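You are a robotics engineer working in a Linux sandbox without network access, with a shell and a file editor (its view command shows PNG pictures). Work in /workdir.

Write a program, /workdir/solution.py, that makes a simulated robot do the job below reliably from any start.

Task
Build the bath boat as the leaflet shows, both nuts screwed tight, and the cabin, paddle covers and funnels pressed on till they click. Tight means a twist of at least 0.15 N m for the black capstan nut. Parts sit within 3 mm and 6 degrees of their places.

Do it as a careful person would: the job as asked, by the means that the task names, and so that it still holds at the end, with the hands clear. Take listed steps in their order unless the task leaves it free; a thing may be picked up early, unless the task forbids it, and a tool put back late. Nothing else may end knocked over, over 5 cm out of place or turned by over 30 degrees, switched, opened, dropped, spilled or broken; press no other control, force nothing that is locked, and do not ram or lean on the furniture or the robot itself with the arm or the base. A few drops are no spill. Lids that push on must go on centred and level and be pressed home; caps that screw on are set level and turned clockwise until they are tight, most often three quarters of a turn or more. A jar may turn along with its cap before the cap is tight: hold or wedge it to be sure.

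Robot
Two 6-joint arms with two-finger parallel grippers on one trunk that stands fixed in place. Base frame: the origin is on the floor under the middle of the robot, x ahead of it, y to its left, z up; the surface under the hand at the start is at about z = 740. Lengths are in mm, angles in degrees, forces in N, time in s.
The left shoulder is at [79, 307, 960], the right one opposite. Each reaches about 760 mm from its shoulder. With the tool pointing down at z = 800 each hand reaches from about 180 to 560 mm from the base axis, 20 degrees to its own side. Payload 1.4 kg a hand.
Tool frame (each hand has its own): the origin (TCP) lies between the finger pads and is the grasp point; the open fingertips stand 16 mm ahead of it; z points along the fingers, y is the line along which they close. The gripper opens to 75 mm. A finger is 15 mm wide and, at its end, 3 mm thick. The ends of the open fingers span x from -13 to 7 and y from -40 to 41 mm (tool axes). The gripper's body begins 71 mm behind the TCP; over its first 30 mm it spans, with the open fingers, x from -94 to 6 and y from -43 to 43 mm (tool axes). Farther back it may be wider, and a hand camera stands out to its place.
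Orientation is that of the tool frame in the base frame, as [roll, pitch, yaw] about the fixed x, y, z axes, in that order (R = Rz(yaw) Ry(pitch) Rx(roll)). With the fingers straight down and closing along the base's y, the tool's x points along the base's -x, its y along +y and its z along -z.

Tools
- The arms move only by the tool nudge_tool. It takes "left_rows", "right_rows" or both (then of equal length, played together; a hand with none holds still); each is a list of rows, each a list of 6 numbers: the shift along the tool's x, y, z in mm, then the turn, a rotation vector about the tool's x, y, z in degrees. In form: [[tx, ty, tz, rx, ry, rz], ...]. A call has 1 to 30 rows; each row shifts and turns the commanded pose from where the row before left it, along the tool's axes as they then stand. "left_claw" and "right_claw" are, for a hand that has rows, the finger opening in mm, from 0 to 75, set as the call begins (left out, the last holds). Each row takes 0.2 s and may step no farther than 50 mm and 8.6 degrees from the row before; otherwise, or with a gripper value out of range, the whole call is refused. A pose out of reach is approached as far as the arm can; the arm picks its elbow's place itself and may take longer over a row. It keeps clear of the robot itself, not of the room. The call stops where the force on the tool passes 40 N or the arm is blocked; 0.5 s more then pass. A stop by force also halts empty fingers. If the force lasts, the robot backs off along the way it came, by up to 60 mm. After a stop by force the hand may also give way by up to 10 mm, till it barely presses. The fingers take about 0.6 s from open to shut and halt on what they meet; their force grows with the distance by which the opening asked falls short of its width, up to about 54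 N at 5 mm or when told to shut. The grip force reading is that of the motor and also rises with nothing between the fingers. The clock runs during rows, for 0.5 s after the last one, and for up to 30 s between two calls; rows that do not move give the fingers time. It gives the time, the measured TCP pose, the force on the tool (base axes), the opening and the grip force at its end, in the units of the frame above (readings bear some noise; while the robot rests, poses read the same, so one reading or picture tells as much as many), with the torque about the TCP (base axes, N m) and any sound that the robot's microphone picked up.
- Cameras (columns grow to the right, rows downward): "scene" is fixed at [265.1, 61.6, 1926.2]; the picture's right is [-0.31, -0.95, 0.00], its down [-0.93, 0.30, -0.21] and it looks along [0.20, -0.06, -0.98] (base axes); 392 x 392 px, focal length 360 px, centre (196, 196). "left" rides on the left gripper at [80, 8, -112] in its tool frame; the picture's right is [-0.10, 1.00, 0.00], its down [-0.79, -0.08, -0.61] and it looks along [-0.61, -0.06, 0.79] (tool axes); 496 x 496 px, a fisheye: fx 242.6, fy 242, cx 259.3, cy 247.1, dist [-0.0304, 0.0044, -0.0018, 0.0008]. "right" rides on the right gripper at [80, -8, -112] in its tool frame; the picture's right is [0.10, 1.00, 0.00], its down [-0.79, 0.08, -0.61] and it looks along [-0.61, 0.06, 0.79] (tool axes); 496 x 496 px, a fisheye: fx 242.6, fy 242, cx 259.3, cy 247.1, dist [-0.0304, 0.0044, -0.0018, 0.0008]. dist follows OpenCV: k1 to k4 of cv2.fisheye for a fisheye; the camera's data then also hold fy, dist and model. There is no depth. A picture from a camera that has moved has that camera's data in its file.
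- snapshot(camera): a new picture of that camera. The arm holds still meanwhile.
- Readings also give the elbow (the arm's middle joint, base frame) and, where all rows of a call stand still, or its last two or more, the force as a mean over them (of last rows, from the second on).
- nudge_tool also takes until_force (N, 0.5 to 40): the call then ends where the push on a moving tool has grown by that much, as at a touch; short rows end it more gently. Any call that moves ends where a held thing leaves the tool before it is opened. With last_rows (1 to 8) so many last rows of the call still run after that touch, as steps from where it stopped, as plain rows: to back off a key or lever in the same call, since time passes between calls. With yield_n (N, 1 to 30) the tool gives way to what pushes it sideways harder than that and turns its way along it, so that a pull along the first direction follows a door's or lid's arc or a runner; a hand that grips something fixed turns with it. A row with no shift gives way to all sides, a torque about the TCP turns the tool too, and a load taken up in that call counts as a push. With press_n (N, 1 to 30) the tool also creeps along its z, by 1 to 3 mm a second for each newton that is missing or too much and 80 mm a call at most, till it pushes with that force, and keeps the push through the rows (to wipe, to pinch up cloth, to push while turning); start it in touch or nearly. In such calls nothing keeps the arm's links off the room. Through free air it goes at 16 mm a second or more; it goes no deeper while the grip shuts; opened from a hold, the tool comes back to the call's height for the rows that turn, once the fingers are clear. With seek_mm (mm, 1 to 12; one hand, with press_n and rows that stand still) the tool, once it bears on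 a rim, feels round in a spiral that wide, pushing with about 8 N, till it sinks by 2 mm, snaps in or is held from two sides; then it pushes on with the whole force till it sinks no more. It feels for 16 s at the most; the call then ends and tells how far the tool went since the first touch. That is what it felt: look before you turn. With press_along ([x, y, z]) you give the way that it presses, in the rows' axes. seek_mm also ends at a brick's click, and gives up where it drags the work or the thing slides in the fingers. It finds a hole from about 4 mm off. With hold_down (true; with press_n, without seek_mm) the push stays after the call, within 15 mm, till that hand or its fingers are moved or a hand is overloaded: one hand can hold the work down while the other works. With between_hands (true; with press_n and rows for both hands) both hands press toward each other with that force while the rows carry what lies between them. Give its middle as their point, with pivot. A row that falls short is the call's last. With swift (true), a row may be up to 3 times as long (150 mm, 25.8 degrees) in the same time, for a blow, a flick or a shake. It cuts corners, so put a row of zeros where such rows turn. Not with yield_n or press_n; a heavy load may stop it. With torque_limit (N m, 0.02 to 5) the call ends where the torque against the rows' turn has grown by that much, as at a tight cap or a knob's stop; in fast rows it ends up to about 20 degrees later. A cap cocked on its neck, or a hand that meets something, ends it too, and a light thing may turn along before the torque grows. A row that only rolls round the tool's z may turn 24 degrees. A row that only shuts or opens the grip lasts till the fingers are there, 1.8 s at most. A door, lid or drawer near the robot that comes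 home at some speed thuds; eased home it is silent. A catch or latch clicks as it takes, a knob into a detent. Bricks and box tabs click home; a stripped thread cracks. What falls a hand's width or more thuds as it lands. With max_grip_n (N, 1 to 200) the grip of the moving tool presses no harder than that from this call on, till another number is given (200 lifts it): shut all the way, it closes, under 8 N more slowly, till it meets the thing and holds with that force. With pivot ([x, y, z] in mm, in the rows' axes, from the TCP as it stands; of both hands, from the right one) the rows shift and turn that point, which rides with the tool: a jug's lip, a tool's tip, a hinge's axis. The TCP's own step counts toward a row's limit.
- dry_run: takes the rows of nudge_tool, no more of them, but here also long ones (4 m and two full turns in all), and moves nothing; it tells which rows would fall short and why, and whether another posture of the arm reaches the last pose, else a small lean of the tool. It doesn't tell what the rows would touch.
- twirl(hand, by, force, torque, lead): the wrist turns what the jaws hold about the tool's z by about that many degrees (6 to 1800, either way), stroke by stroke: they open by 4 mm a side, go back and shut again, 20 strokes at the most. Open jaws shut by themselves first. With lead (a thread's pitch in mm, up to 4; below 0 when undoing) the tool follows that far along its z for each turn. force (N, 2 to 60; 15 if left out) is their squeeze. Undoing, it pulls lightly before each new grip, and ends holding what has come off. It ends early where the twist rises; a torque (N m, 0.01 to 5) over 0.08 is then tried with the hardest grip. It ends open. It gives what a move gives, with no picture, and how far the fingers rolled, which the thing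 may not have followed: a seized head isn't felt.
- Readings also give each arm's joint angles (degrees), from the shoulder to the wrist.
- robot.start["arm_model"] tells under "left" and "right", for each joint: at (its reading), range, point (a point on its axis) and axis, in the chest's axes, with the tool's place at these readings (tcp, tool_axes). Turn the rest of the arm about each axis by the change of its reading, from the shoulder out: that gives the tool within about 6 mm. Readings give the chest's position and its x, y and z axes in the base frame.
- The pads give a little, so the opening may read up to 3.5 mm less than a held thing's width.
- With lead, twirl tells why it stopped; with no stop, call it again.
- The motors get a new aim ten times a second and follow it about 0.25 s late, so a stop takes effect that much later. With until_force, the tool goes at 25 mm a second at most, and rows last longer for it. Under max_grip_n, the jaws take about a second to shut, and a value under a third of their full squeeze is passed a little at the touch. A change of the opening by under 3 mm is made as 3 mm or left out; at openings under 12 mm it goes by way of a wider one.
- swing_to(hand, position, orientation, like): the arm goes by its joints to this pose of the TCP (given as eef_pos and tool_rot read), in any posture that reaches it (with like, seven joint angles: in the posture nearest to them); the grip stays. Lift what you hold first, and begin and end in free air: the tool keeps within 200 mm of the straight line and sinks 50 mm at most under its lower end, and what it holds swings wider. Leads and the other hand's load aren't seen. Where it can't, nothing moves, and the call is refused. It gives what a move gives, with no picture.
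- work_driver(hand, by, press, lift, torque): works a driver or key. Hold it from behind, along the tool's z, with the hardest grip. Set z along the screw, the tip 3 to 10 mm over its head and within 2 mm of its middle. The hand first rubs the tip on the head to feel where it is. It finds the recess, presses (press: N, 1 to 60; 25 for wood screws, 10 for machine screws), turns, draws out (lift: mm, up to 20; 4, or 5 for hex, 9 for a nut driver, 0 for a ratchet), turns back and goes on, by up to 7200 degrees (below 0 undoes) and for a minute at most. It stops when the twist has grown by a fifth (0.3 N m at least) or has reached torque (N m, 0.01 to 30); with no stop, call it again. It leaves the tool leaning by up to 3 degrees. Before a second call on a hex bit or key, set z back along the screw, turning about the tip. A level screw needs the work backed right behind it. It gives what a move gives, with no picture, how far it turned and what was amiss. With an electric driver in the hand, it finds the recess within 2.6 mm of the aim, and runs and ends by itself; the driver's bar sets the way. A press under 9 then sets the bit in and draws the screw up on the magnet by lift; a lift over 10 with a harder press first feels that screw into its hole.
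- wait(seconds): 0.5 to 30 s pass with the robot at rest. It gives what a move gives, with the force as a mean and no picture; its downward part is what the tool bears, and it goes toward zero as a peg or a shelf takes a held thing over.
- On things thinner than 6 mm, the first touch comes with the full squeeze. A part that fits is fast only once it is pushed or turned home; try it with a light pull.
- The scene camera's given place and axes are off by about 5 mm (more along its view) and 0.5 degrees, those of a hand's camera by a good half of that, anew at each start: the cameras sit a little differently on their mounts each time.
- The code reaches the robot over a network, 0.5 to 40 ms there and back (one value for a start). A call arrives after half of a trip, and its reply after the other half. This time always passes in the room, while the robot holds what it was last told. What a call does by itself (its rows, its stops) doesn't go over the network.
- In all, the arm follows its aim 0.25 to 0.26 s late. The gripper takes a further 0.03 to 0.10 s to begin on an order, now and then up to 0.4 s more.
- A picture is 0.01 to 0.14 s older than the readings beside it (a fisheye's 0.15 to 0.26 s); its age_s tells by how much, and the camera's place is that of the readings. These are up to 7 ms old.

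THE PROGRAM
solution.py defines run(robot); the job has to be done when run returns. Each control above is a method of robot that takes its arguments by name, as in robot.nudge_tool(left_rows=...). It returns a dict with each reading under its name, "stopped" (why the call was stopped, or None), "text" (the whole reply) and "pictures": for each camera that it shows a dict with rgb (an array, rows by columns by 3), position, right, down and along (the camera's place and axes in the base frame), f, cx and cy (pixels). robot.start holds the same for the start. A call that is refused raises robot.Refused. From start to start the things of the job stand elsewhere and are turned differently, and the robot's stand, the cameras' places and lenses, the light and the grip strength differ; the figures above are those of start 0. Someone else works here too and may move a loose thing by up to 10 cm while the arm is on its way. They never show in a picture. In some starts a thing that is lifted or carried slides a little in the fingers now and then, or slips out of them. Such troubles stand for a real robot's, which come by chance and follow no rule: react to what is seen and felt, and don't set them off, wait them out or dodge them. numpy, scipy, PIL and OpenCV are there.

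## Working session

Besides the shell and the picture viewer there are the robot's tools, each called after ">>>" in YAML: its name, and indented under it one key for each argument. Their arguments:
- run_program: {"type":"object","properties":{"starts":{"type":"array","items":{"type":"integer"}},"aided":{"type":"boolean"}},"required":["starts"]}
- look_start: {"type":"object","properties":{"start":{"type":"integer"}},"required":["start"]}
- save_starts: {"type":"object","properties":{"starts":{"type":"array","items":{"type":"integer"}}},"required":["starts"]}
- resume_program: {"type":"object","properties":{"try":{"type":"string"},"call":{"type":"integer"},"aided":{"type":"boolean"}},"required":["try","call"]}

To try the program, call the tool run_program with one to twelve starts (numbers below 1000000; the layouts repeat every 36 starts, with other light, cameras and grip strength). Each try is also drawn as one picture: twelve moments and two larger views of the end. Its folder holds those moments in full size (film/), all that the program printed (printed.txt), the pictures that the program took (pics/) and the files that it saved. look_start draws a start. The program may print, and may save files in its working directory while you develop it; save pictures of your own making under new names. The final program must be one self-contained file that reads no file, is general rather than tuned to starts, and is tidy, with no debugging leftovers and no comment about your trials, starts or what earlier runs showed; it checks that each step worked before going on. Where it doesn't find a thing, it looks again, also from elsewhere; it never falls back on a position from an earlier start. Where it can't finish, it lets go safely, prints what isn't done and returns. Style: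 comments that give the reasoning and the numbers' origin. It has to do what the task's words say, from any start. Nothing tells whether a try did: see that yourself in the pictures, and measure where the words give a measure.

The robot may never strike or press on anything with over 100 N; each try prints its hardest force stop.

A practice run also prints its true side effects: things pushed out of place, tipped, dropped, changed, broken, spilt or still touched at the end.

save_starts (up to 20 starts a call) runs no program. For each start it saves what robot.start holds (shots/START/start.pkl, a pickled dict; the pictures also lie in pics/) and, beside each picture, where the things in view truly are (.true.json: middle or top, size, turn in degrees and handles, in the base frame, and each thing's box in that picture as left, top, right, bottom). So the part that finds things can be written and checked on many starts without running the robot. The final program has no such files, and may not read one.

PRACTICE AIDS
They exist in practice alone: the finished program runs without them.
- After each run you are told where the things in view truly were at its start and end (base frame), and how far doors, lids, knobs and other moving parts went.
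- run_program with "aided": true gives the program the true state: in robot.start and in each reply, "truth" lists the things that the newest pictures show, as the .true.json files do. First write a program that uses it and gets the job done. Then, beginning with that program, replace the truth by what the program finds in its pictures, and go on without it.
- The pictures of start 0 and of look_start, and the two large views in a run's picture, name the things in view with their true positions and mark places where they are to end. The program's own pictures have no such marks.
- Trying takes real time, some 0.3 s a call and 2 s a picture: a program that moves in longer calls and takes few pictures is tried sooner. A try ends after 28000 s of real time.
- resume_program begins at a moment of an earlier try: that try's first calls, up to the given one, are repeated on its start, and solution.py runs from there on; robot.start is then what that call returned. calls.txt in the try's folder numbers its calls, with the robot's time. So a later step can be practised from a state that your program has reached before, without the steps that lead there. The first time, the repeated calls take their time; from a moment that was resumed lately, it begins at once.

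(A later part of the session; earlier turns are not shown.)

```bash
cd /workdir && wc -l src/*.py && cat src/h_plan.py
```

```text
   274 src/a_geometry.py
   227 src/b_parts.py
   273 src/c_vision.py
   284 src/d_arm.py
   184 src/e_world.py
   209 src/f_search.py
   190 src/g_motion.py
   272 src/h_plan.py
   366 src/i_hands.py
   329 src/j_job.py
  2608 total
from g_motion import *

# ------------------------------------------------------------------ planning

BACK_OFF = 50.0    # the hand comes and goes along its fingers over this length
REGRASP = 3.0      # the cost of taking a part once more; a lean of 45 degrees costs 1


class Grips:
    """All the ways to hold a thing: the tool's poses in the thing's frame, the pinches, and what each costs."""

    def __init__(self, thing):
        rows, shape = [], thing.shape
        # Where the pinch lies on the pads: how far behind their tips, how far aside, and the cost of that.
        seats = [(8, 0, 0), (5, 0, 0.3), (2.5, 0, 0.8)]
        if (shape.high - shape.low).min() < 12:   # on a flat thing, leaning fingers only get a corner down to it
            seats += [(2.5, 3.5, 1.2), (2.5, -3.5, 1.2)]
        approach = frame(None, np.outer(np.arange(-1, 30, 2.5), -UP))

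        def fits(T, opening):
            return (shape.material(fingers_at(T @ approach, opening).reshape(-1, 3)) == UNKNOWN).all()
        for middle, axis, width, cost in thing.pinches:
            closing, first = np.eye(3)[axis], -np.eye(3)[0 if axis == 2 else 2]
            signs = (1, -1) if thing.folds == 1 or axis == 2 or any(middle[:2]) else (1,)   # symmetry gives the rest
            angles = (0,) if axis == 2 and not thing.folds else range(0, 360, 5 if thing.name == 'rudder' else 10)
            for sign, angle, (depth, aside, extra) in product(signs, angles, seats):
                along = rot(angle * closing) @ first
                T = frame(np.c_[np.cross(sign * closing, along), sign * closing, along], middle) @ shift(aside, 0, depth - 16)
                body = np.abs(apply(T, BODY_POINTS) - shape.middle) - (shape.high - shape.low) / 2
                if body.max(1).min() > 10 and fits(T, width + 2):
                    rows.append((T, middle, width, width + (16 if fits(T, width + 20) else 10), cost + extra))
        self.poses, self.middles, self.widths, self.openings, self.costs = (np.array(column) for column in zip(*rows))


def hold_costs(arm, relief, T, opening):
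    """What it costs to work at each of a stack of tool poses: infinite where it can't be done."""
    cost, opening = np.full(len(T), np.inf), np.minimum(opening + np.zeros(len(T)), 75)
    lean = np.arccos(np.clip(-T[:, 2, 2], -1, 1)) / RAD
    tips = T[:, 2, 3] + 16 * T[:, 2, 2] - 6 * np.abs(T[:, 2, 0]) - (opening / 2 + 3) * np.abs(T[:, 2, 1])
    k = np.flatnonzero((lean < np.where(opening > 0, 55, 63)) & (tips > TABLE_Z + 0.8))
    back = T[k] @ shift(z=-BACK_OFF)
    joints = arm.joints_for(np.stack([T[k], back, raised(T[k], 45)]))
    margin = arm.margin(joints).min(0)
    k, back, margin = k[margin > 3], back[margin > 3], margin[margin > 3]
    free = relief.admits(arm, T[k]) & relief.admits(arm, back)
    k, back, margin = k[free], back[free], margin[free]
    points = np.concatenate([fingers_at(pose, opening[k]) for pose in (T[k], (T[k] + back) / 2, back)], axis=1)
    sight = unit(T[k, :3, :3] @ (arm.mount[:3, 3] - [0, 0, 16]))[:, 2]   # the steeper the view, the better it aims
    cost[k] = ((lean[k] / 45) ** 2 + 2 * np.maximum(1 - margin / 20, 0) ** 2 + 2 * (1 - sight) ** 2
               + 0.6 * (relief.over(points, 6) < 0.8) + np.where(relief.over(points, 2) < 0.8, np.inf, 0))
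    cost[k] += 0.7 * (relief.over(apply(T[k], np.linspace((18, 0, 0), arm.mount[:3, 3], 20)), 6) < 0)   # the view is blocked
    # Within 200 mm of the trunk the robot often refuses a pose.
    cost[k] += (np.maximum(210 - np.minimum(apply(back, BODY_POINTS)[..., 0].min(1), T[k, 0, 3] - 20), 0) / 30) ** 2
    for F in arm.failed:   # within 40 mm and 25 degrees
        cost += 2 * ((np.linalg.norm(T[:, :3, 3] - F[:3, 3], axis=1) < 40) & ((T[:, :3, :3] * F[:3, :3]).sum((1, 2)) > 2.81))
    return cost


def stop_costs(arm, relief, thing, grips, poses, play=14):
    """For each pose of a thing and each grip: the cost at the best of the poses that look the same, and which that is."""
    T = (poses[:, None] @ thing.symmetries)[:, :, None] @ grips.poses
    opening = np.broadcast_to(grips.widths + play, T.shape[:3]).ravel()
    cost = hold_costs(arm, relief, T.reshape(-1, 4, 4), opening).reshape(T.shape[:3])
    return cost.min(1), cost.argmin(1)


class Table:
    """What is known of the table: the room that the hands may use, and the ground that parts may be laid on."""

    def __init__(self, world, pictures):
        self.world = world
        things = [thing for thing in world.things if thing.T is not None]
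        corners = np.vstack([apply(thing.T, thing.shape.corners) for thing in things if thing.name != 'leaflet'])
        # The walls look like the table, so they aren't seen. No part lies nearer to one than 95 mm.
        self.room = grown(convex_region(np.vstack([corners] + [arm.shoulder for arm in world.arms])), 80) > 0
        i, j = np.mgrid[2:GRID[0]:4, 2:GRID[1]:4]
        points = np.stack([CORNER[0] + CELL * i, CORNER[1] + CELL * j, 0 * i + TABLE_Z], -1).reshape(-1, 3)
        votes, count = np.zeros((2, len(points)))
        for picture in pictures:
            P = apply(inv(picture.T), points)
            pixels, distance = picture.project(P), np.linalg.norm(P, axis=1)
            k = np.flatnonzero(picture.shows(pixels) & (distance < 600))
            k = k[~np.isfinite(cast_scene(world.bodies(picture), unit(P[k]))[0])]
            lit = picture.sample(pixels[k], picture.raw).mean(-1) > 0.72 * picture.table.mean()   # the floor is darker
            votes[k] += lit * picture.sample(pixels[k], picture.likeness(TABLE)) / distance[k] ** 2
            count[k] += 1 / distance[k] ** 2
        bare, other = (np.kron(x.reshape(i.shape), np.ones((4, 4))) > 0 for x in (votes > 0.5 * count, votes < 0.5 * count))
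        covered = grown((Relief(things, self.room).height > TABLE_Z).astype(np.uint8), 24) > 0
        ground = bare | (convex_region(corners) > 0) & (covered | ~other)
        ground = cv2.morphologyEx(ground.astype(np.uint8), cv2.MORPH_CLOSE, np.ones((13, 13)))
        self.ground = (ground > 0) & (depth_in(self.room) > 40)
        self.reserved = np.zeros(GRID, bool)   # where the boat is to be built

    def relief(self, *without):
        return Relief([thing for thing in self.world.things
                       if thing.T is not None and not thing.holder and thing not in without], self.room)

    def stages(self, thing, relief, fineness):
        """Poses in which a thing can be laid down, at roomy places within easy reach."""
        space = depth_in(self.ground & ~self.reserved & (relief.height <= TABLE_Z))
        turned = np.array([turn(z=yaw) @ rest for rest in thing.rests + thing.tumbles * thing.tumbled for yaw in
                           np.arange(0, 360 if thing.folds or rest[2, 2] < 0.99 else 1, 15 if thing.shape.radius > 100 else 30 / fineness)])
        outlines = apply(turned, thing.shape.skeleton)[..., :2]
        i, j = np.nonzero(space[::6, ::6] > 20)
        places = CORNER + 6 * CELL * np.c_[i, j]
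        gaps = np.array([space[cells(place + outlines)].min(1) for place in places]).reshape(len(places), len(turned))
        far = np.array([np.linalg.norm(places - arm.shoulder[:2], axis=1) for arm in self.world.arms])
        cost = (np.abs(far.min(0) - 370) + 0.3 * far.max(0)) / 100 - np.minimum(gaps, 45).mean(1) / 15
        chosen, poses = [], []
        for k in np.argsort(cost):
            apart = (np.linalg.norm(places[chosen] - places[k], axis=1) > 55 / fineness).all()
            if apart and gaps[k].max() > 12 and len(chosen) < 22 * fineness ** 2.5:
                chosen.append(k)
                poses += list(shift(*places[k], TABLE_Z) @ turned[gaps[k] > 12])
        return np.array(poses).reshape(-1, 4, 4)

    def touches(self, arm, spot, most_lean):
        """Poses in which the lowest corner of the shut fingertips touches a spot."""
        lean, side, roll = np.mgrid[-15:most_lean + 1:5, -15:16:5, -105:106:15].reshape(3, -1)
        R = about(2, heading(spot - arm.shoulder)) @ about(1, 180 - lean) @ about(0, side) @ about(2, roll)
        corner = np.clip(-8 * R[:, 2], -1, 1) * [6, 2.7, 16]
        return frame(R, spot - (R * corner[:, None]).sum(-1))

    def drag(self, things, options):
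        """The cheapest way to slide things by a touch on their top: the arm, the touch in the first one's frame, and the way.

        Each option is a spot to touch, with ways that it may go and what these cost.
        """
        before, after, best = self.relief(), self.relief(*things), (np.inf,)
        axle = things[0].axle()
        for arm, (spot, ways, costs) in product([arm for arm in self.world.arms if not arm.held], options):
            T = self.touches(arm, np.r_[spot[:2], before.grown[2][cells(spot)]], 60)
            first = hold_costs(arm, before, raised(T, 6), 0)
            # What can roll stays under the fingertips only if their edge lies level across it, and it goes lengthwise.
            first += 4 * np.abs(T[:, :3, 0] @ axle) + 40 * np.abs(T[:, 2, 0]) * axle.any()
            T, first = T[np.argsort(first)[:60]], np.sort(first)[:60]
            for way, cost in zip(ways, costs):
                total = cost + first + hold_costs(arm, after, shift(*way) @ raised(T, 6), 0)
                total += np.linalg.norm(np.cross(way, axle)) / 2
                if total.min() < best[0]:
                    best = total.min(), arm, inv(things[0].T) @ T[np.argmin(total)], way
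        if np.isinf(best[0]):
            raise Setback(f'no hand gets at the {things[0].name}')
        return best[1:]

    def tow(self, thing):
        """How to slide a thing that no hand can take to a roomy place, some 400 mm from the nearer shoulder."""
        spot = thing.middle() if thing.axle().any() else apply(thing.T, thing.pinches[0][0])
        outline = apply(thing.T, thing.shape.skeleton)
        space, ground = depth_in(self.relief(thing).height <= TABLE_Z), depth_in(self.ground)
        ways = np.array([length * about(2, angle)[:, 0] for angle in range(0, 360, 10) for length in (50, 80, 110, 140)])
        gaps = np.array([space[cells(outline + k * ways[:, None])].min(1) for k in np.linspace(0.2, 1, 12)])
        far = np.min([np.linalg.norm((spot + ways - arm.shoulder)[:, :2], axis=1) for arm in self.world.arms], axis=0)
        costs = (8 * (gaps < 5).mean(0) + np.abs(far - 400) / 25 - np.minimum(gaps[-1], 40) / 20
                 + np.maximum(20 - ground[cells(spot + ways)], 0))
        return self.drag([thing], [(spot, ways, costs)])

    def haul(self, boat, berth):
        """How to slide the boat back towards its berth: by a bare spot of the deck, at the end that is farther off."""
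        spots = [(x, y, 0) for x in (-110, 95) for y in (-20, 0, 20)]
        here = apply(boat[0].T, spots)
        ways = (apply(berth, spots) - here)[:, None] * [[1, 1, 0], [0.5, 0.5, 0]]
        return self.drag(boat, list(zip(here, ways, -np.linalg.norm(ways, axis=2) / 8)))

    def berth(self, hull, fixed):
        """Where to build the boat, and what lies in the way there.

        The nuts need an upright hand, which reaches about 460 mm from its shoulder; leaning, it reaches 600 with ease.
        """
        others = [thing for thing in self.world.things if thing is not hull and thing.T is not None]
        distances = [depth_in(Relief([thing], self.room).height <= TABLE_Z) for thing in others]
        support = depth_in(self.ground)
        x, y = np.mgrid[-184:151:8, -32:33:8].reshape(2, -1)
        body = np.c_[x, y, 0 * x][(np.abs(y) < np.interp(x, [-151, -150, 85, 150], [9, 37, 37, 2]))]
        envelope = np.vstack([body] + [(x, y, 0) for x in (-40, -25, -10, 5, 20) for y in (-56, -44, 44, 56)])
        x, y, yaw = np.mgrid[370:501:8, -108:109:12, -30:31:6].reshape(3, -1)
        T = frame(about(2, yaw + 90 * np.sign(hull.T[1, 0])), np.c_[x, y, 0 * x + TABLE_Z])
        T = np.concatenate([hull.T[None], T])
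        moved = np.arange(len(T)) > 0
        points = apply(T, [(x, 0, 0) for x in (*POSTS, -10, -166, 112)])[..., :2]
        left, right = (np.linalg.norm(points - arm.shoulder[:2], axis=2) for arm in self.world.arms)

        def excess(value, limit, scale):
            return (np.maximum(value - limit, 0) / scale) ** 2
        cost = (excess(np.minimum(left, right)[:, :2], 405, 22).sum(1) + excess(np.maximum(left, right)[:, 2], 440, 70)
                + excess(right[:, 3:], 560, 50).sum(1) + excess(-points[..., 0].min(1), -330, 25) + 2.0 * moved
                + excess(-points[:, 2, 0], -392, 10) + excess(-points[:, 3, 0], -375, 12)
                + excess(-support[cells(apply(T, body))].min(1), -22, 6) * moved)
        gaps = np.array([distance[cells(apply(T, envelope))].min(1) for distance in distances])
        blocking = gaps < np.where(moved, 20, 10)
        cost += np.array([50 if thing in fixed else 1.5 for thing in others]) @ blocking
        best = np.argmin(cost)
        self.reserved = grown(convex_region(apply(T[best], envelope)), 24) > 0
        return T[best] if best else None, [thing for thing, blocks in zip(others, blocking[:, best]) if blocks and thing not in fixed]


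class Route:
    """The cheapest way for a thing to its goal, with either arm, laying it down and taking it anew where that pays.

    Without a goal, any free place on the table will do.
    """

    def __init__(self, table, thing, grips, goal=None):
        self.thing, self.grips, self.goal = thing, grips, goal
        self.arms, self.relief = table.world.arms, table.relief(thing)
        self.stages, self.onward = np.zeros((0, 4, 4)), np.zeros(0)
        # The cost that remains once an arm holds the thing by a grip
        self.remaining = np.array([self.goal_costs(arm, grips)[0] for arm in self.arms])
        if goal is not None and not thing.holder and np.isinf(self.remaining.min()):
            raise OutOfReach(f'no hand can bring the {thing.name} to its place')
        for fineness, enough in ((1, -1 if thing.holder else REGRASP + 1.5), (2, 30)):
            if (self.best_stop() if thing.holder else self.first_hold()).cost < enough:
                break
            self.stages = table.stages(thing, self.relief, fineness)
            cost = np.array([self.stage_costs(arm, grips)[0] for arm in self.arms])   # by arm, stage and grip
            for _ in range(3):
                self.onward = (cost + (grips.costs + self.remaining)[:, None]).min((0, 2)) + REGRASP
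                self.onward = self.onward if goal is not None else np.zeros(len(self.stages))
                self.remaining = np.minimum(self.remaining, (cost + self.onward[:, None]).min(1, initial=np.inf))

    def goal_costs(self, arm, grips):
        if self.goal is None:
            return np.full((2, len(grips.poses)), np.inf)
        cost, symmetry = stop_costs(arm, self.relief, self.thing, grips, self.goal[None], 8)
        return 1.5 * cost[0] + grips.costs, symmetry[0]

    def stage_costs(self, arm, grips):
        parts = [stop_costs(arm, self.relief, self.thing, grips, poses) for poses in
                 np.array_split(self.stages, 1 + len(self.stages) * len(self.thing.symmetries) * len(grips.poses) // 4000)]
        return [np.concatenate(column) for column in zip(*parts)]

    def first_hold(self):
        """The cheapest way to take the thing where it lies.

        At the edge of the reach the hand can't choose its heading, so a small thing may be taken askew.
        """
        thing, best = self.thing, SimpleNamespace(cost=np.inf)
        for skew in (0, 12, -12, 24, -24, 36, -36) if thing.shape.radius < 60 else (0,):
            T = shift(*thing.middle()) @ turn(z=skew) @ shift(*-thing.middle()) @ thing.T
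            for arm, remaining in zip(self.arms, self.remaining):
                cost, symmetry = stop_costs(arm, self.relief, thing, self.grips, T[None], 14 + abs(skew) / 3)
                total = cost[0] + self.grips.costs + remaining + (3 + abs(skew) / 8 if skew else 0)
                k = np.argmin(total)
                if total[k] < best.cost:
                    S = thing.symmetries[symmetry[0, k]]
                    best = SimpleNamespace(cost=total[k], arm=arm, pose=S @ self.grips.poses[k], skew=skew,
                                           middle=apply(S, self.grips.middles[k]), width=self.grips.widths[k],
                                           opening=self.grips.openings[k] + abs(skew) / 3, failures=0)
        return best

    def best_stop(self):
        """For the thing as it is held now: the pose to bring it to, and the symmetry if that is its goal."""
        thing, arm, best = self.thing, self.thing.holder, SimpleNamespace(cost=np.inf)
        slip = twist_to(arm.planned.pose, inv(thing.T))
        slip *= (np.abs(slip) > [3, 3, 3, 6, 6, 6]).any()   # the plan's margins allow for less

        def held(share):
            return SimpleNamespace(poses=twisted(arm.planned.pose, share * slip)[None], widths=np.array([arm.planned.width]), costs=0)
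        (cost,), (k,) = self.goal_costs(arm, held(1))
        if cost < best.cost:
            symmetry = thing.symmetries[k]
            best = SimpleNamespace(cost=cost + 2 * arm.planned.failures, pose=self.goal @ symmetry, symmetry=symmetry)
        for share in (1, 0.7, 0.4, 0):   # what has turned too far in the fingers to be laid flat is let down on a corner
            if len(self.stages) and (share == 1 or np.isinf(best.cost)):
                costs, symmetries = (column[:, 0] for column in self.stage_costs(arm, held(share)))
                costs += np.minimum(self.onward, 40)
                k = np.argmin(costs)
                if costs[k] < best.cost:
                    T = self.stages[k] @ thing.symmetries[symmetries[k]]
                    T = T if share == 1 else T @ held(share).poses[0] @ thing.T
                    best = SimpleNamespace(cost=costs[k], pose=raised(T, TABLE_Z - apply(T, thing.shape.corners)[:, 2].min()), symmetry=None)
        return best
```

```bash
cd /workdir && cat dev/t_f.py && cat dev/t_q.py
```

```text
from t_q import *
j=fake(0);th=[t for t in j.things if 'funnel' in t.name and t.middle()[1]<-500][0];g=Grips(th);arm=j.world.arms[1];R=j.table.relief(th)
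print(th.middle(),th.T[:3,2],heading(th.middle()-arm.shoulder))
for room in (R.room,np.ones_like(R.room)):
  R.room=room
  for skew in range(-90,91,12):
    T=shift(*th.middle())@turn(z=skew)@shift(*-th.middle())@th.T
    c,s=stop_costs(arm,R,th,g,T[None],14+abs(skew)/3);k=np.argmin(c[0]+g.costs);print(skew,c.min().round(1),g.widths[k],end=' | ')
  print()
r=Route(j.table,th,g,j.part['hull'].T@shift(-30,0,85));print(r.remaining.min(1),r.first_hold().cost)
# offline feasibility of the whole plan on the saved starts (true poses)
from tools import *
import os
GR={};TT=[]
def fake(s):
    st=pickle.load(open(f'/workdir/shots/{s}/start.pkl','rb'))
    j=Job(SimpleNamespace(start=st));TR=truths(s);rng=np.random.default_rng(s)
    for th in j.things:
        if th.name in TR:
            t=TR[th.name];P=true_poses(t,th)
            if 'funnel' in th.name: P=[frame(turn(z=t['yaw'])@turn(x=t['tilt']),t['centre'])@shift(*-th.shape.middle)]
            if th.name=='wheels': P=[frame(turn(z=t['yaw']),t['centre'])]
            th.T=laid_flat(th,P[0] if 'cover' not in th.name else P[s%2],th.stands)
    if 'wheels' in TR and 'mast' in TR: j.part['holder'].T=shift(*TR['wheels']['centre'][:2],740)@turn(z=TR['mast']['yaw'])
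    j.part['leaflet'].T=None if os.environ.get('NOLEAF') else leaf(s)
    j.table=Table(j.world,[]);j.table.ground=(grown(j.table.ground.astype(np.uint8),16)>0)&(depth_in(j.table.room)>40)
    return j
def play(j,th,goal,lean=55):
    if th.T is None: return '-'
    if th.shape not in GR: GR[th.shape]=Grips(th)
    g=GR[th.shape];o=''
    for _ in range(6):
        r=Route(j.table,th,g,goal);h=r.first_hold();c=h.cost
        if not np.isfinite(c):
            try:
                arm,touch,way=j.table.tow(th);o+=f'TOW{arm.side[0]}{np.degrees(np.arccos(-(th.T@touch)[2,2])):.0f}({way[0]:.0f},{way[1]:.0f}) ';th.T=shift(*way)@th.T;continue
            except Setback: pass
            if goal is not None: th.T=goal
            return o+'XXX'
        arm=h.arm;th.T=shift(*th.middle())@turn(z=h.skew)@shift(*-th.middle())@th.T;o+='~'*(h.skew!=0);T=th.T@h.pose;ln=lambda T:int(round(np.degrees(np.arccos(-T[2,2].clip(-1,1)))))
        th.T=inv(T)@th.T;th.holder=arm;arm.opening=arm.span=h.width;arm.held=th;arm.planned=h
        S_=r.best_stop();P,sym=S_.pose,S_.symmetry;o+=f'{arm.side[0].upper()}{ln(T)}>{ln(P@inv(th.T))}'+(f'w{h.width:.0f}' if len(th.pinches)>1 else '')+' '
        L=j.part['leaflet'].T
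        if L is not None:
            for a,b,held in ((raised(T,35),raised(P@inv(th.T),30),th),(arm.pose_at(arm.parked),T@shift(z=-50),None),(raised(P@inv(th.T),50),T@shift(z=-50),None)):
                arm.q=arm.joints_for(a);arm.held=held;p=np.vstack([arm.q,way_to(arm,j.table.relief(),b)]);p=np.linspace(p[:-1],p[1:],4).reshape(-1,6)
                g_=leaf_gap(L,load_points(arm,arm.pose_at(p)))
                if g_<18: o+=f'~gap{g_:.0f} '
            arm.held=th
        if sym is not None and os.environ.get('V'):
            sl=[x for x in SLOTS if x.part==th.name]
            if sl:
                sl=sl[0];tool=lambda h:raised(P,h)@inv(th.T);arm.q=arm.joints_for(tool(sl.depth+18));w=j.world.other(arm);w.q=w.parked;w.opening=75;t0=time.time();print(th.name[-6:],o,end='')
                vantage(j.world,j.table.relief(),arm,j.part[sl.base],[tool(sl.depth),tool(0),tool(sl.depth+30),tool(0)@shift(z=-50)]);TT.append(time.time()-t0)
        th.T=P;th.holder=arm.held=None
        if sym is not None or goal is None: return o
    return o+'LOOP'
if __name__=='__main__':
  for s in map(int,sys.argv[1:]):
    j=fake(s);hull=j.part['hull'];t0=time.time();GR={t.shape:GR[t.name] for t in j.things if t.name in GR}
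    B,block=j.table.berth(hull,[j.part['holder'],j.part['leaflet'],j.part['deck']])
    o=[f'{s}: ({hull.T[0,3]:.0f},{hull.T[1,3]:.0f},{heading(hull.T[:,0]):.0f})'+('' if B is None else f'->({B[0,3]:.0f},{B[1,3]:.0f},{heading(B[:,0]):.0f})')]
    for th in block: o.append('clr '+th.name.split()[-1][:4]+' '+play(j,th,None))
    if B is not None: o.append('hull '+play(j,hull,B))
    for sl in SLOTS:
        th=j.part[sl.part]
        if j.part[sl.base].T is None: continue
        goal=j.part[sl.base].T@sl.T
        o.append(sl.part.split()[-1][:4]+' '+play(j,th,goal,3 if 'nut' in sl.part else 55));th.T=goal
    GR={t.name:GR[t.shape] for t in j.things if t.shape in GR}
    print('|'.join(o if os.environ.get('ALL') else o[:1]+[x for x in o[1:] if 'XXX' in x or '~' in x or 'LOOP' in x or 'TOW' in x or x.count('>')>2 or x[:4]=='deck']),f'{time.time()-t0:.0f}s {sum(TT):.0f}',flush=True)
```

```bash
cd /workdir && cat src/j_job.py
```

```text
from i_hands import *

# ----------------------------------------------------------------------- job

# Survey poses of the left hand (the right one's are mirrored): x, y, z, the way it faces, its tilt forward.
LOOKOUTS = ((400, 170, 970, -20, 18), (330, 130, 950, -15, 0), (340, 340, 950, 5, 0), (420, 390, 940, 40, 22),
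            (520, 350, 920, 5, 30), (500, 140, 920, -10, 30))
TOURS = (0, (-35, 25, -15, 12, 6), (-15, -40, -20, -12, 8))   # offsets to these; what glare hides on one tour shows on the next
LEDGES = {'deck': RIM + DECK, 'cabin': RIM + DECK + CABIN + 2}   # heights on the boat where a dropped part may lie


class Job:
    def __init__(self, robot):
        self.robot, self.things = robot, kit()
        self.world = World(robot, self.things)
        self.part = {thing.name: thing for thing in self.things}
        self.boat = [self.part['hull']]   # the parts that move as one
        self.pictures, self.grips, self.misses, self.hemmed_in = [], {}, [], []
        self.table, self.hands, self.berth, self.moored = None, None, None, None

    def lookout(self, arm, k, offset=0):
        x, y, z, facing, tilt = np.add(LOOKOUTS[k], offset)
        return arm.joints_for(shift(x, arm.sign * y, z) @ turn(z=arm.sign * facing) @ turn(y=180 - tilt))

    def glance(self, arm, q):
        """Go to q, take a picture and calibrate on the fingers and the hull."""
        world, hull = self.world, self.part['hull']
        with suppress(Setback):   # a picture from nearby will do
            arm.follow(q)
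        picture = world.look(arm)
        self.pictures.append(picture)
        world.observe(picture)
        if hull.T is None:
            for score, T in sightings(world, [picture], hull)[:1]:
                if score > 0.45:
                    world.place(hull, shift(T[0, 3], T[1, 3], TABLE_Z) @ turn(z=heading(T[:, 0])), [25, 25, 0.1, 0.05, 0.05, 6])
        if hull.T is not None:
            world.observe(picture, hull)

    def tour(self, offset=0):
        for arm in self.world.arms:
            for k in range(len(LOOKOUTS)):
                self.glance(arm, [self.lookout(arm, k, offset)])
            arm.swing(arm.parked)

    def calibrate(self, arm):
        """Look at the hull in postures as unlike each other as may be, so that each joint's error shows."""
        visited, home = [arm.q], self.lookout(arm, 0)
        for k in range(8):
            target = apply(self.part['hull'].T, [60 * (k % 3 - 1), 0, 20])
            T = viewpoints(arm, target, (330, 260)[k % 2])
            x, y, z = np.concatenate([apply(T, BODY_POINTS), fingers_at(T, 75)], axis=1).T
            # The room isn't known yet, but the space over the middle of the table is free, short of the leaning leaflet.
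            free = (x > SHELF) & (x < np.minimum(490 + LEAN * (z - TABLE_Z), 620)) & (np.abs(y) < 480) & (z > TABLE_Z + 110)
            options = arm.joints_for(T[free.all(0)])
            if len(options):
                apart = np.linalg.norm((options[:, None] - visited) * [1, 1, 1, 1, 1, 0.4], axis=2).min(1)
                visited.append(options[np.argmax(apart)])
                self.glance(arm, [home, visited[-1]])
        with suppress(Setback):
            arm.follow([home, arm.parked])

    def survey(self):
        for arm in self.world.arms:
            arm.swing(arm.parked)
        doubt = self.world.P.copy()
        hull = self.part['hull']
        for offset in TOURS:
            if hull.T is None:
                self.tour(offset)
        if hull.T is None:
            raise Setback('the hull is nowhere to be seen')
        for arm in self.world.arms:
            self.calibrate(arm)
        # The first pictures were fitted from a poor guess, so start the filter anew from where it has got to.
        for _ in range(2):
            self.world.P = doubt.copy()
            self.world.loosen(hull, [25, 25, 0.1, 0.05, 0.05, 6])
            self.world.review(self.pictures[::-1], [None, hull])

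    def take_stock(self):
        """Find all parts in the survey's pictures. The small pale ones come last: they resemble patches of the cabin."""
        world, part = self.world, self.part
        pale = [part['ballast bar'], part['wheelhouse']]
        sought = [thing for thing in self.things if thing.colours]
        part['leaflet'].T = leaflet_pose(self.pictures)
        for offset in TOURS:
            missing = [thing for thing in sought if thing.T is None]
            if missing and offset:
                self.tour(offset)
            for late in (False, True):
                assign(world, self.pictures, [thing for thing in missing if (thing in pale) == late], self.things)
        if part['wheels'].T is not None and part['mast'].T is not None:
            wheels, mast = part['wheels'].middle(), part['mast'].middle()
            world.place(part['holder'], shift(*wheels[:2], TABLE_Z) @ turn(z=heading(mast - wheels) - heading(SOCKET)), LYING)
            for thing in self.things:
                if thing.T is not None and thing.pinches and not thing.perches:
                    allow_leaning(world, thing, [part['holder']])
        world.review(self.pictures, [thing for thing in sought if thing.T is not None])
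        for thing in sought:
            thing.lost = thing.T is None
        self.table = Table(world, self.pictures)
        self.pictures = []
        self.hands = Hands(world, self.table, self.boat)

    def views_of(self, place, distance):
        """Three views of a place for a free hand: the steepest, and two from other sides."""
        relief, views = self.table.relief(), []
        for arm in sorted(self.world.arms, key=lambda arm: np.linalg.norm(place - arm.shoulder) + 300 * bool(arm.held)):
            T = viewpoints(arm, place, distance)
            T = T[relief.admits(arm, T) & (relief.over(fingers_at(T, 75), 14) > (90 if arm.held else 25))]
            sights = unit((T @ arm.mount)[:, :3, 3] - place)
            merit = sights[:, 2].copy()
            while len(T) and len(views) < 3:
                k = np.argmax(merit)
                views.append((arm, T[k]))
                merit -= np.maximum(0.5 - np.linalg.norm(sights - sights[k], axis=1), 0)
        return views

    def spot(self, thing, pictures, stands, level, enough):
        """Search pictures for a thing that stands so, this high over the table. Places where it was missed twice don't count."""
        world, relief = self.world, self.table.relief()
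        others = [other for other in self.things if other.T is not None and not other.holder]
        misses = np.reshape([place for other, place in self.misses if other is thing], (-1, 3))
        near = grown(relief.room.astype(np.uint8), 60) > 0
        if relief.leaflet is not None:   # its drawings show the very parts
            near &= convex_region(apply(relief.leaflet, self.part['leaflet'].shape.corners)) == 0

        def allowed(place):
            borne = thing in self.boat or relief.grown[14][cells(place)] > TABLE_Z + level - 5
            return borne and near[cells(place)] and (np.linalg.norm(misses - place, axis=1) < 20).sum() < 2
        thing.stands = [raised(stand, level) for stand in stands]
        small = [other for other in others if other.shape.radius < 80 and 0 < other.middle()[2] - TABLE_Z - level < 49
                 and (other in self.boat or still_there(pictures, other))]
        assign(world, pictures, [thing], small, enough, allowed)
        if thing.T is not None and thing not in self.boat:
            allow_leaning(world, thing, others)
            proper = laid_flat(thing, thing.T, thing.rests + thing.perches)
            thing.tumbled = bool(np.linalg.norm(twist_to(thing.T, proper)[3:]) > 30)

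    def find(self, thing):
        """Look for a thing that isn't where it was: first around there, then all over the table, and on the boat too."""
        world, pictures = self.world, []
        was = {other: other.T for other in (self.boat if thing in self.boat else [thing])}
        if thing in self.boat:
            ways = [(thing.rests, thing.T[2, 3] - TABLE_Z)]
        else:
            levels = [0] + [level for name, level in LEDGES.items() if self.part[name] in self.boat]
            ways = [(thing.perches, 0)] * len(thing.perches) + [(thing.rests + thing.tumbles, level) for level in levels]
        views = [(arm, arm.pose_at(self.lookout(arm, k))) for arm in world.arms for k in range(len(LOOKOUTS))]
        if thing.T is not None:
            self.misses.append((thing, thing.middle()))
            views = self.views_of(np.r_[thing.middle()[:2], TABLE_Z], 290) + views[::1 if thing.middle()[1] > 0 else -1]
        thing.lost = True
        for arm, T in views:
            self.hands.use(arm)
            travel(arm, self.table.relief(), T, None if arm.held else 75)
            pictures.append(world.look(arm))
            for stands, level in ways if len(pictures) > 1 else ():
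                for other in was:
                    other.T = None
                self.spot(thing, pictures, stands, level, np.interp(len(pictures), [2, len(views)], [0.55, 0.25]))
                thing.lost = thing.T is None
                for other, T in was.items():
                    if thing.lost:
                        other.T = T
                    elif other is not thing:
                        world.tie(other, thing, thing.T @ inv(was[thing]) @ T, [0.3] * 6)
                if not thing.lost:
                    return
        self.misses = []
        raise Setback(f'the {thing.name} is nowhere to be seen')

    def fetch(self, thing, goal):
        """Get the thing into a hand that can bring it to its goal. Returns the symmetry it will get there with."""
        if thing.shape not in self.grips:
            self.grips[thing.shape] = Grips(thing)
        for _ in range(6):
            if thing.lost:
                self.find(thing)
            route = Route(self.table, thing, self.grips[thing.shape], goal)
            if not thing.holder:
                hold = route.first_hold()
                if np.isinf(hold.cost) and self.drift() > 20 and thing not in self.hemmed_in:
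                    self.hemmed_in.append(thing)
                    raise OutOfReach(f'the boat lies in the way to the {thing.name}')
                if np.isinf(hold.cost):
                    self.hands.drag([thing], *self.table.tow(thing))
                    thing.lost, self.misses = True, []
                    continue
                self.hands.pick(thing, hold)
            stop = route.best_stop()
            if np.isinf(stop.cost):
                raise Setback(f'no way to put down the {thing.name}')
            if stop.symmetry is not None:
                return stop.symmetry
            self.hands.put_down(thing, stop.pose)
            if goal is None:
                return None
        raise Setback(f'the {thing.name} gets no nearer to its place')

    def moor(self):
        """Set the hull where both hands can work on it."""
        hull = self.part['hull']
        if not hull.holder:
            self.berth, blocking = self.table.berth(hull, [self.part[name] for name in ('holder', 'leaflet', 'deck')])
            for thing in [arm.held for arm in self.world.arms if arm.held] + blocking:
                self.fetch(thing, None)
        if self.berth is not None:
            self.fetch(hull, self.berth)
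            self.hands.put_down(hull, self.berth)
        self.moored = hull.T

    def drift(self):
        """How far the ends of the boat have been pushed from where it was moored."""
        ends = [(-150, 0, 0), (150, 0, 0)]
        if self.moored is None:
            return 0.0
        return np.linalg.norm(apply(self.boat[0].T, ends) - apply(self.moored, ends), axis=1).max()

    def keep_berth(self, leeway):
        """If the boat has drifted farther than this, slide it back."""
        for _ in range(4):
            if self.drift() < leeway:
                return
            self.hands.drag(self.boat, *self.table.haul(self.boat, self.moored))
            leeway, self.misses = min(leeway, 35), []
            self.find(self.hands.landmarks(None)[0])

    def sits(self, slot, arm=None, wanted=2):
        """Whether a part is on its place, but for the last of the way. One view can't tell high from near, so it takes two."""
        world, hands, thing, base = self.world, self.hands, self.part[slot.part], self.part[slot.base]
        seats = slot.T @ thing.symmetries
        seat = seats[np.argmax(((base.T @ seats)[:, :3, :3] * thing.T[:3, :3]).sum((1, 2)))]
        height = np.clip((thing.T - base.T @ seat)[2, 3], 0, slot.rest)
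        world.tie(thing, base, raised(base.T @ seat, height), [1.2, 1.2, 2.5, 2.5, 2.5, 1.5])
        world.jostle(self.boat, 1, 0.4)
        marks = [other for other in hands.landmarks(base) if other is not thing]

        def right():
            off = twist_to(base.T @ seat, thing.T)
            print('   misfit', count, off)   # dbg
            off[2] -= np.clip(off[2], 0, 1.5 * slot.rest)
            if slot.screws:   # once on its post a nut can't be askew; and if it has caught, it must not be lifted again
                return np.linalg.norm(off[:3]) < 6
            return np.linalg.norm(off[:3]) < 2.7 and np.linalg.norm(off[3:]) < 5   # the task allows 3 mm and 6 degrees
        count = sum(thing in hands.see(eye, *marks, thing, unsettled=thing) for eye in (hands.watcher, arm) if eye)
        for eye, T in self.views_of(thing.middle(), 200):
            if count >= wanted and right():
                return True
            hands.use(eye)
            travel(eye, self.table.relief(), T, 75)
            count += thing in hands.see(eye, *marks, thing, unsettled=thing)
        thing.lost = count == 0
        return count > 0 and right()

    def mount(self, slot):
        thing, base, hands, arm = self.part[slot.part], self.part[slot.base], self.hands, None
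        if thing not in self.boat:
            symmetry = self.fetch(thing, base.T @ slot.T)
            arm = thing.holder
            try:
                hands.insert(thing, slot, base, symmetry)
            except Setback:
                if not hands.clicked():   # the click's jolt may stop the arm
                    raise
            self.boat.append(thing)
            hands.release(arm)
        if not (slot.spot and hands.clicked()) and not self.sits(slot, arm):
            self.boat.remove(thing)
            raise Setback(f'the {thing.name} does not sit right')
        if slot.screws:
            arm = hands.screw(thing, slot, base)
            if not self.sits(slot, arm, 1) or (thing.T - base.T @ slot.T)[2, 3] > 3:
                thing.lost = False
                raise Setback(f'the {thing.name} is not down on the deck')
        if slot.spot:
            if not hands.clicked():
                hands.press(thing, slot.spot)
            self.world.tie(thing, base, frame(thing.T, (base.T @ slot.T)[:3, 3]), [0.3] * 6)

    def persist(self, step, *arguments):
        """Carry out a step; after a setback, see how things stand and go on from there."""
        reason = None
        for attempt in range(16):
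            try:
                if attempt:
                    self.hands.regroup()
                for thing in self.boat:
                    if thing.lost:
                        self.find(thing)
                if step == self.mount:
                    self.keep_berth(20 if isinstance(reason, OutOfReach) else 80 if attempt < 4 else np.inf)
                return step(*arguments)
            except Setback as setback:
                reason = setback
                print('  SETBACK', reason)   # dbg
            except (ValueError, IndexError, cv2.error) as error:   # such as a fit to a picture that shows nothing
                reason = Setback(f'a picture or a plan made no sense ({error})')
                print('  SETBACK ERROR', __import__('traceback').format_exc())   # dbg
        raise reason

    def withdraw(self):
        """Lay down whatever is still held, and get both hands clear."""
        for arm in self.world.arms:
            if arm.held:
                self.fetch(arm.held, None)
        self.hands.use(None)


def run(robot):
    job, left = Job(robot), list(SLOTS)
    try:
        job.survey()
        job.take_stock()
        with suppress(Setback):   # the boat may still be built where it lies
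            job.persist(job.moor)
        job.persist(job.withdraw)
        while left:
            job.persist(job.mount, left[0])
            del left[0]
        print('The boat is built.')
    except Setback as setback:
        print(f'Stopped: {setback}. Not done: {", ".join(slot.part for slot in left)}.')
    if job.hands:
        try:
            job.persist(job.withdraw)
        except Setback as setback:
            print(f'The hands are not clear: {setback}.')
```

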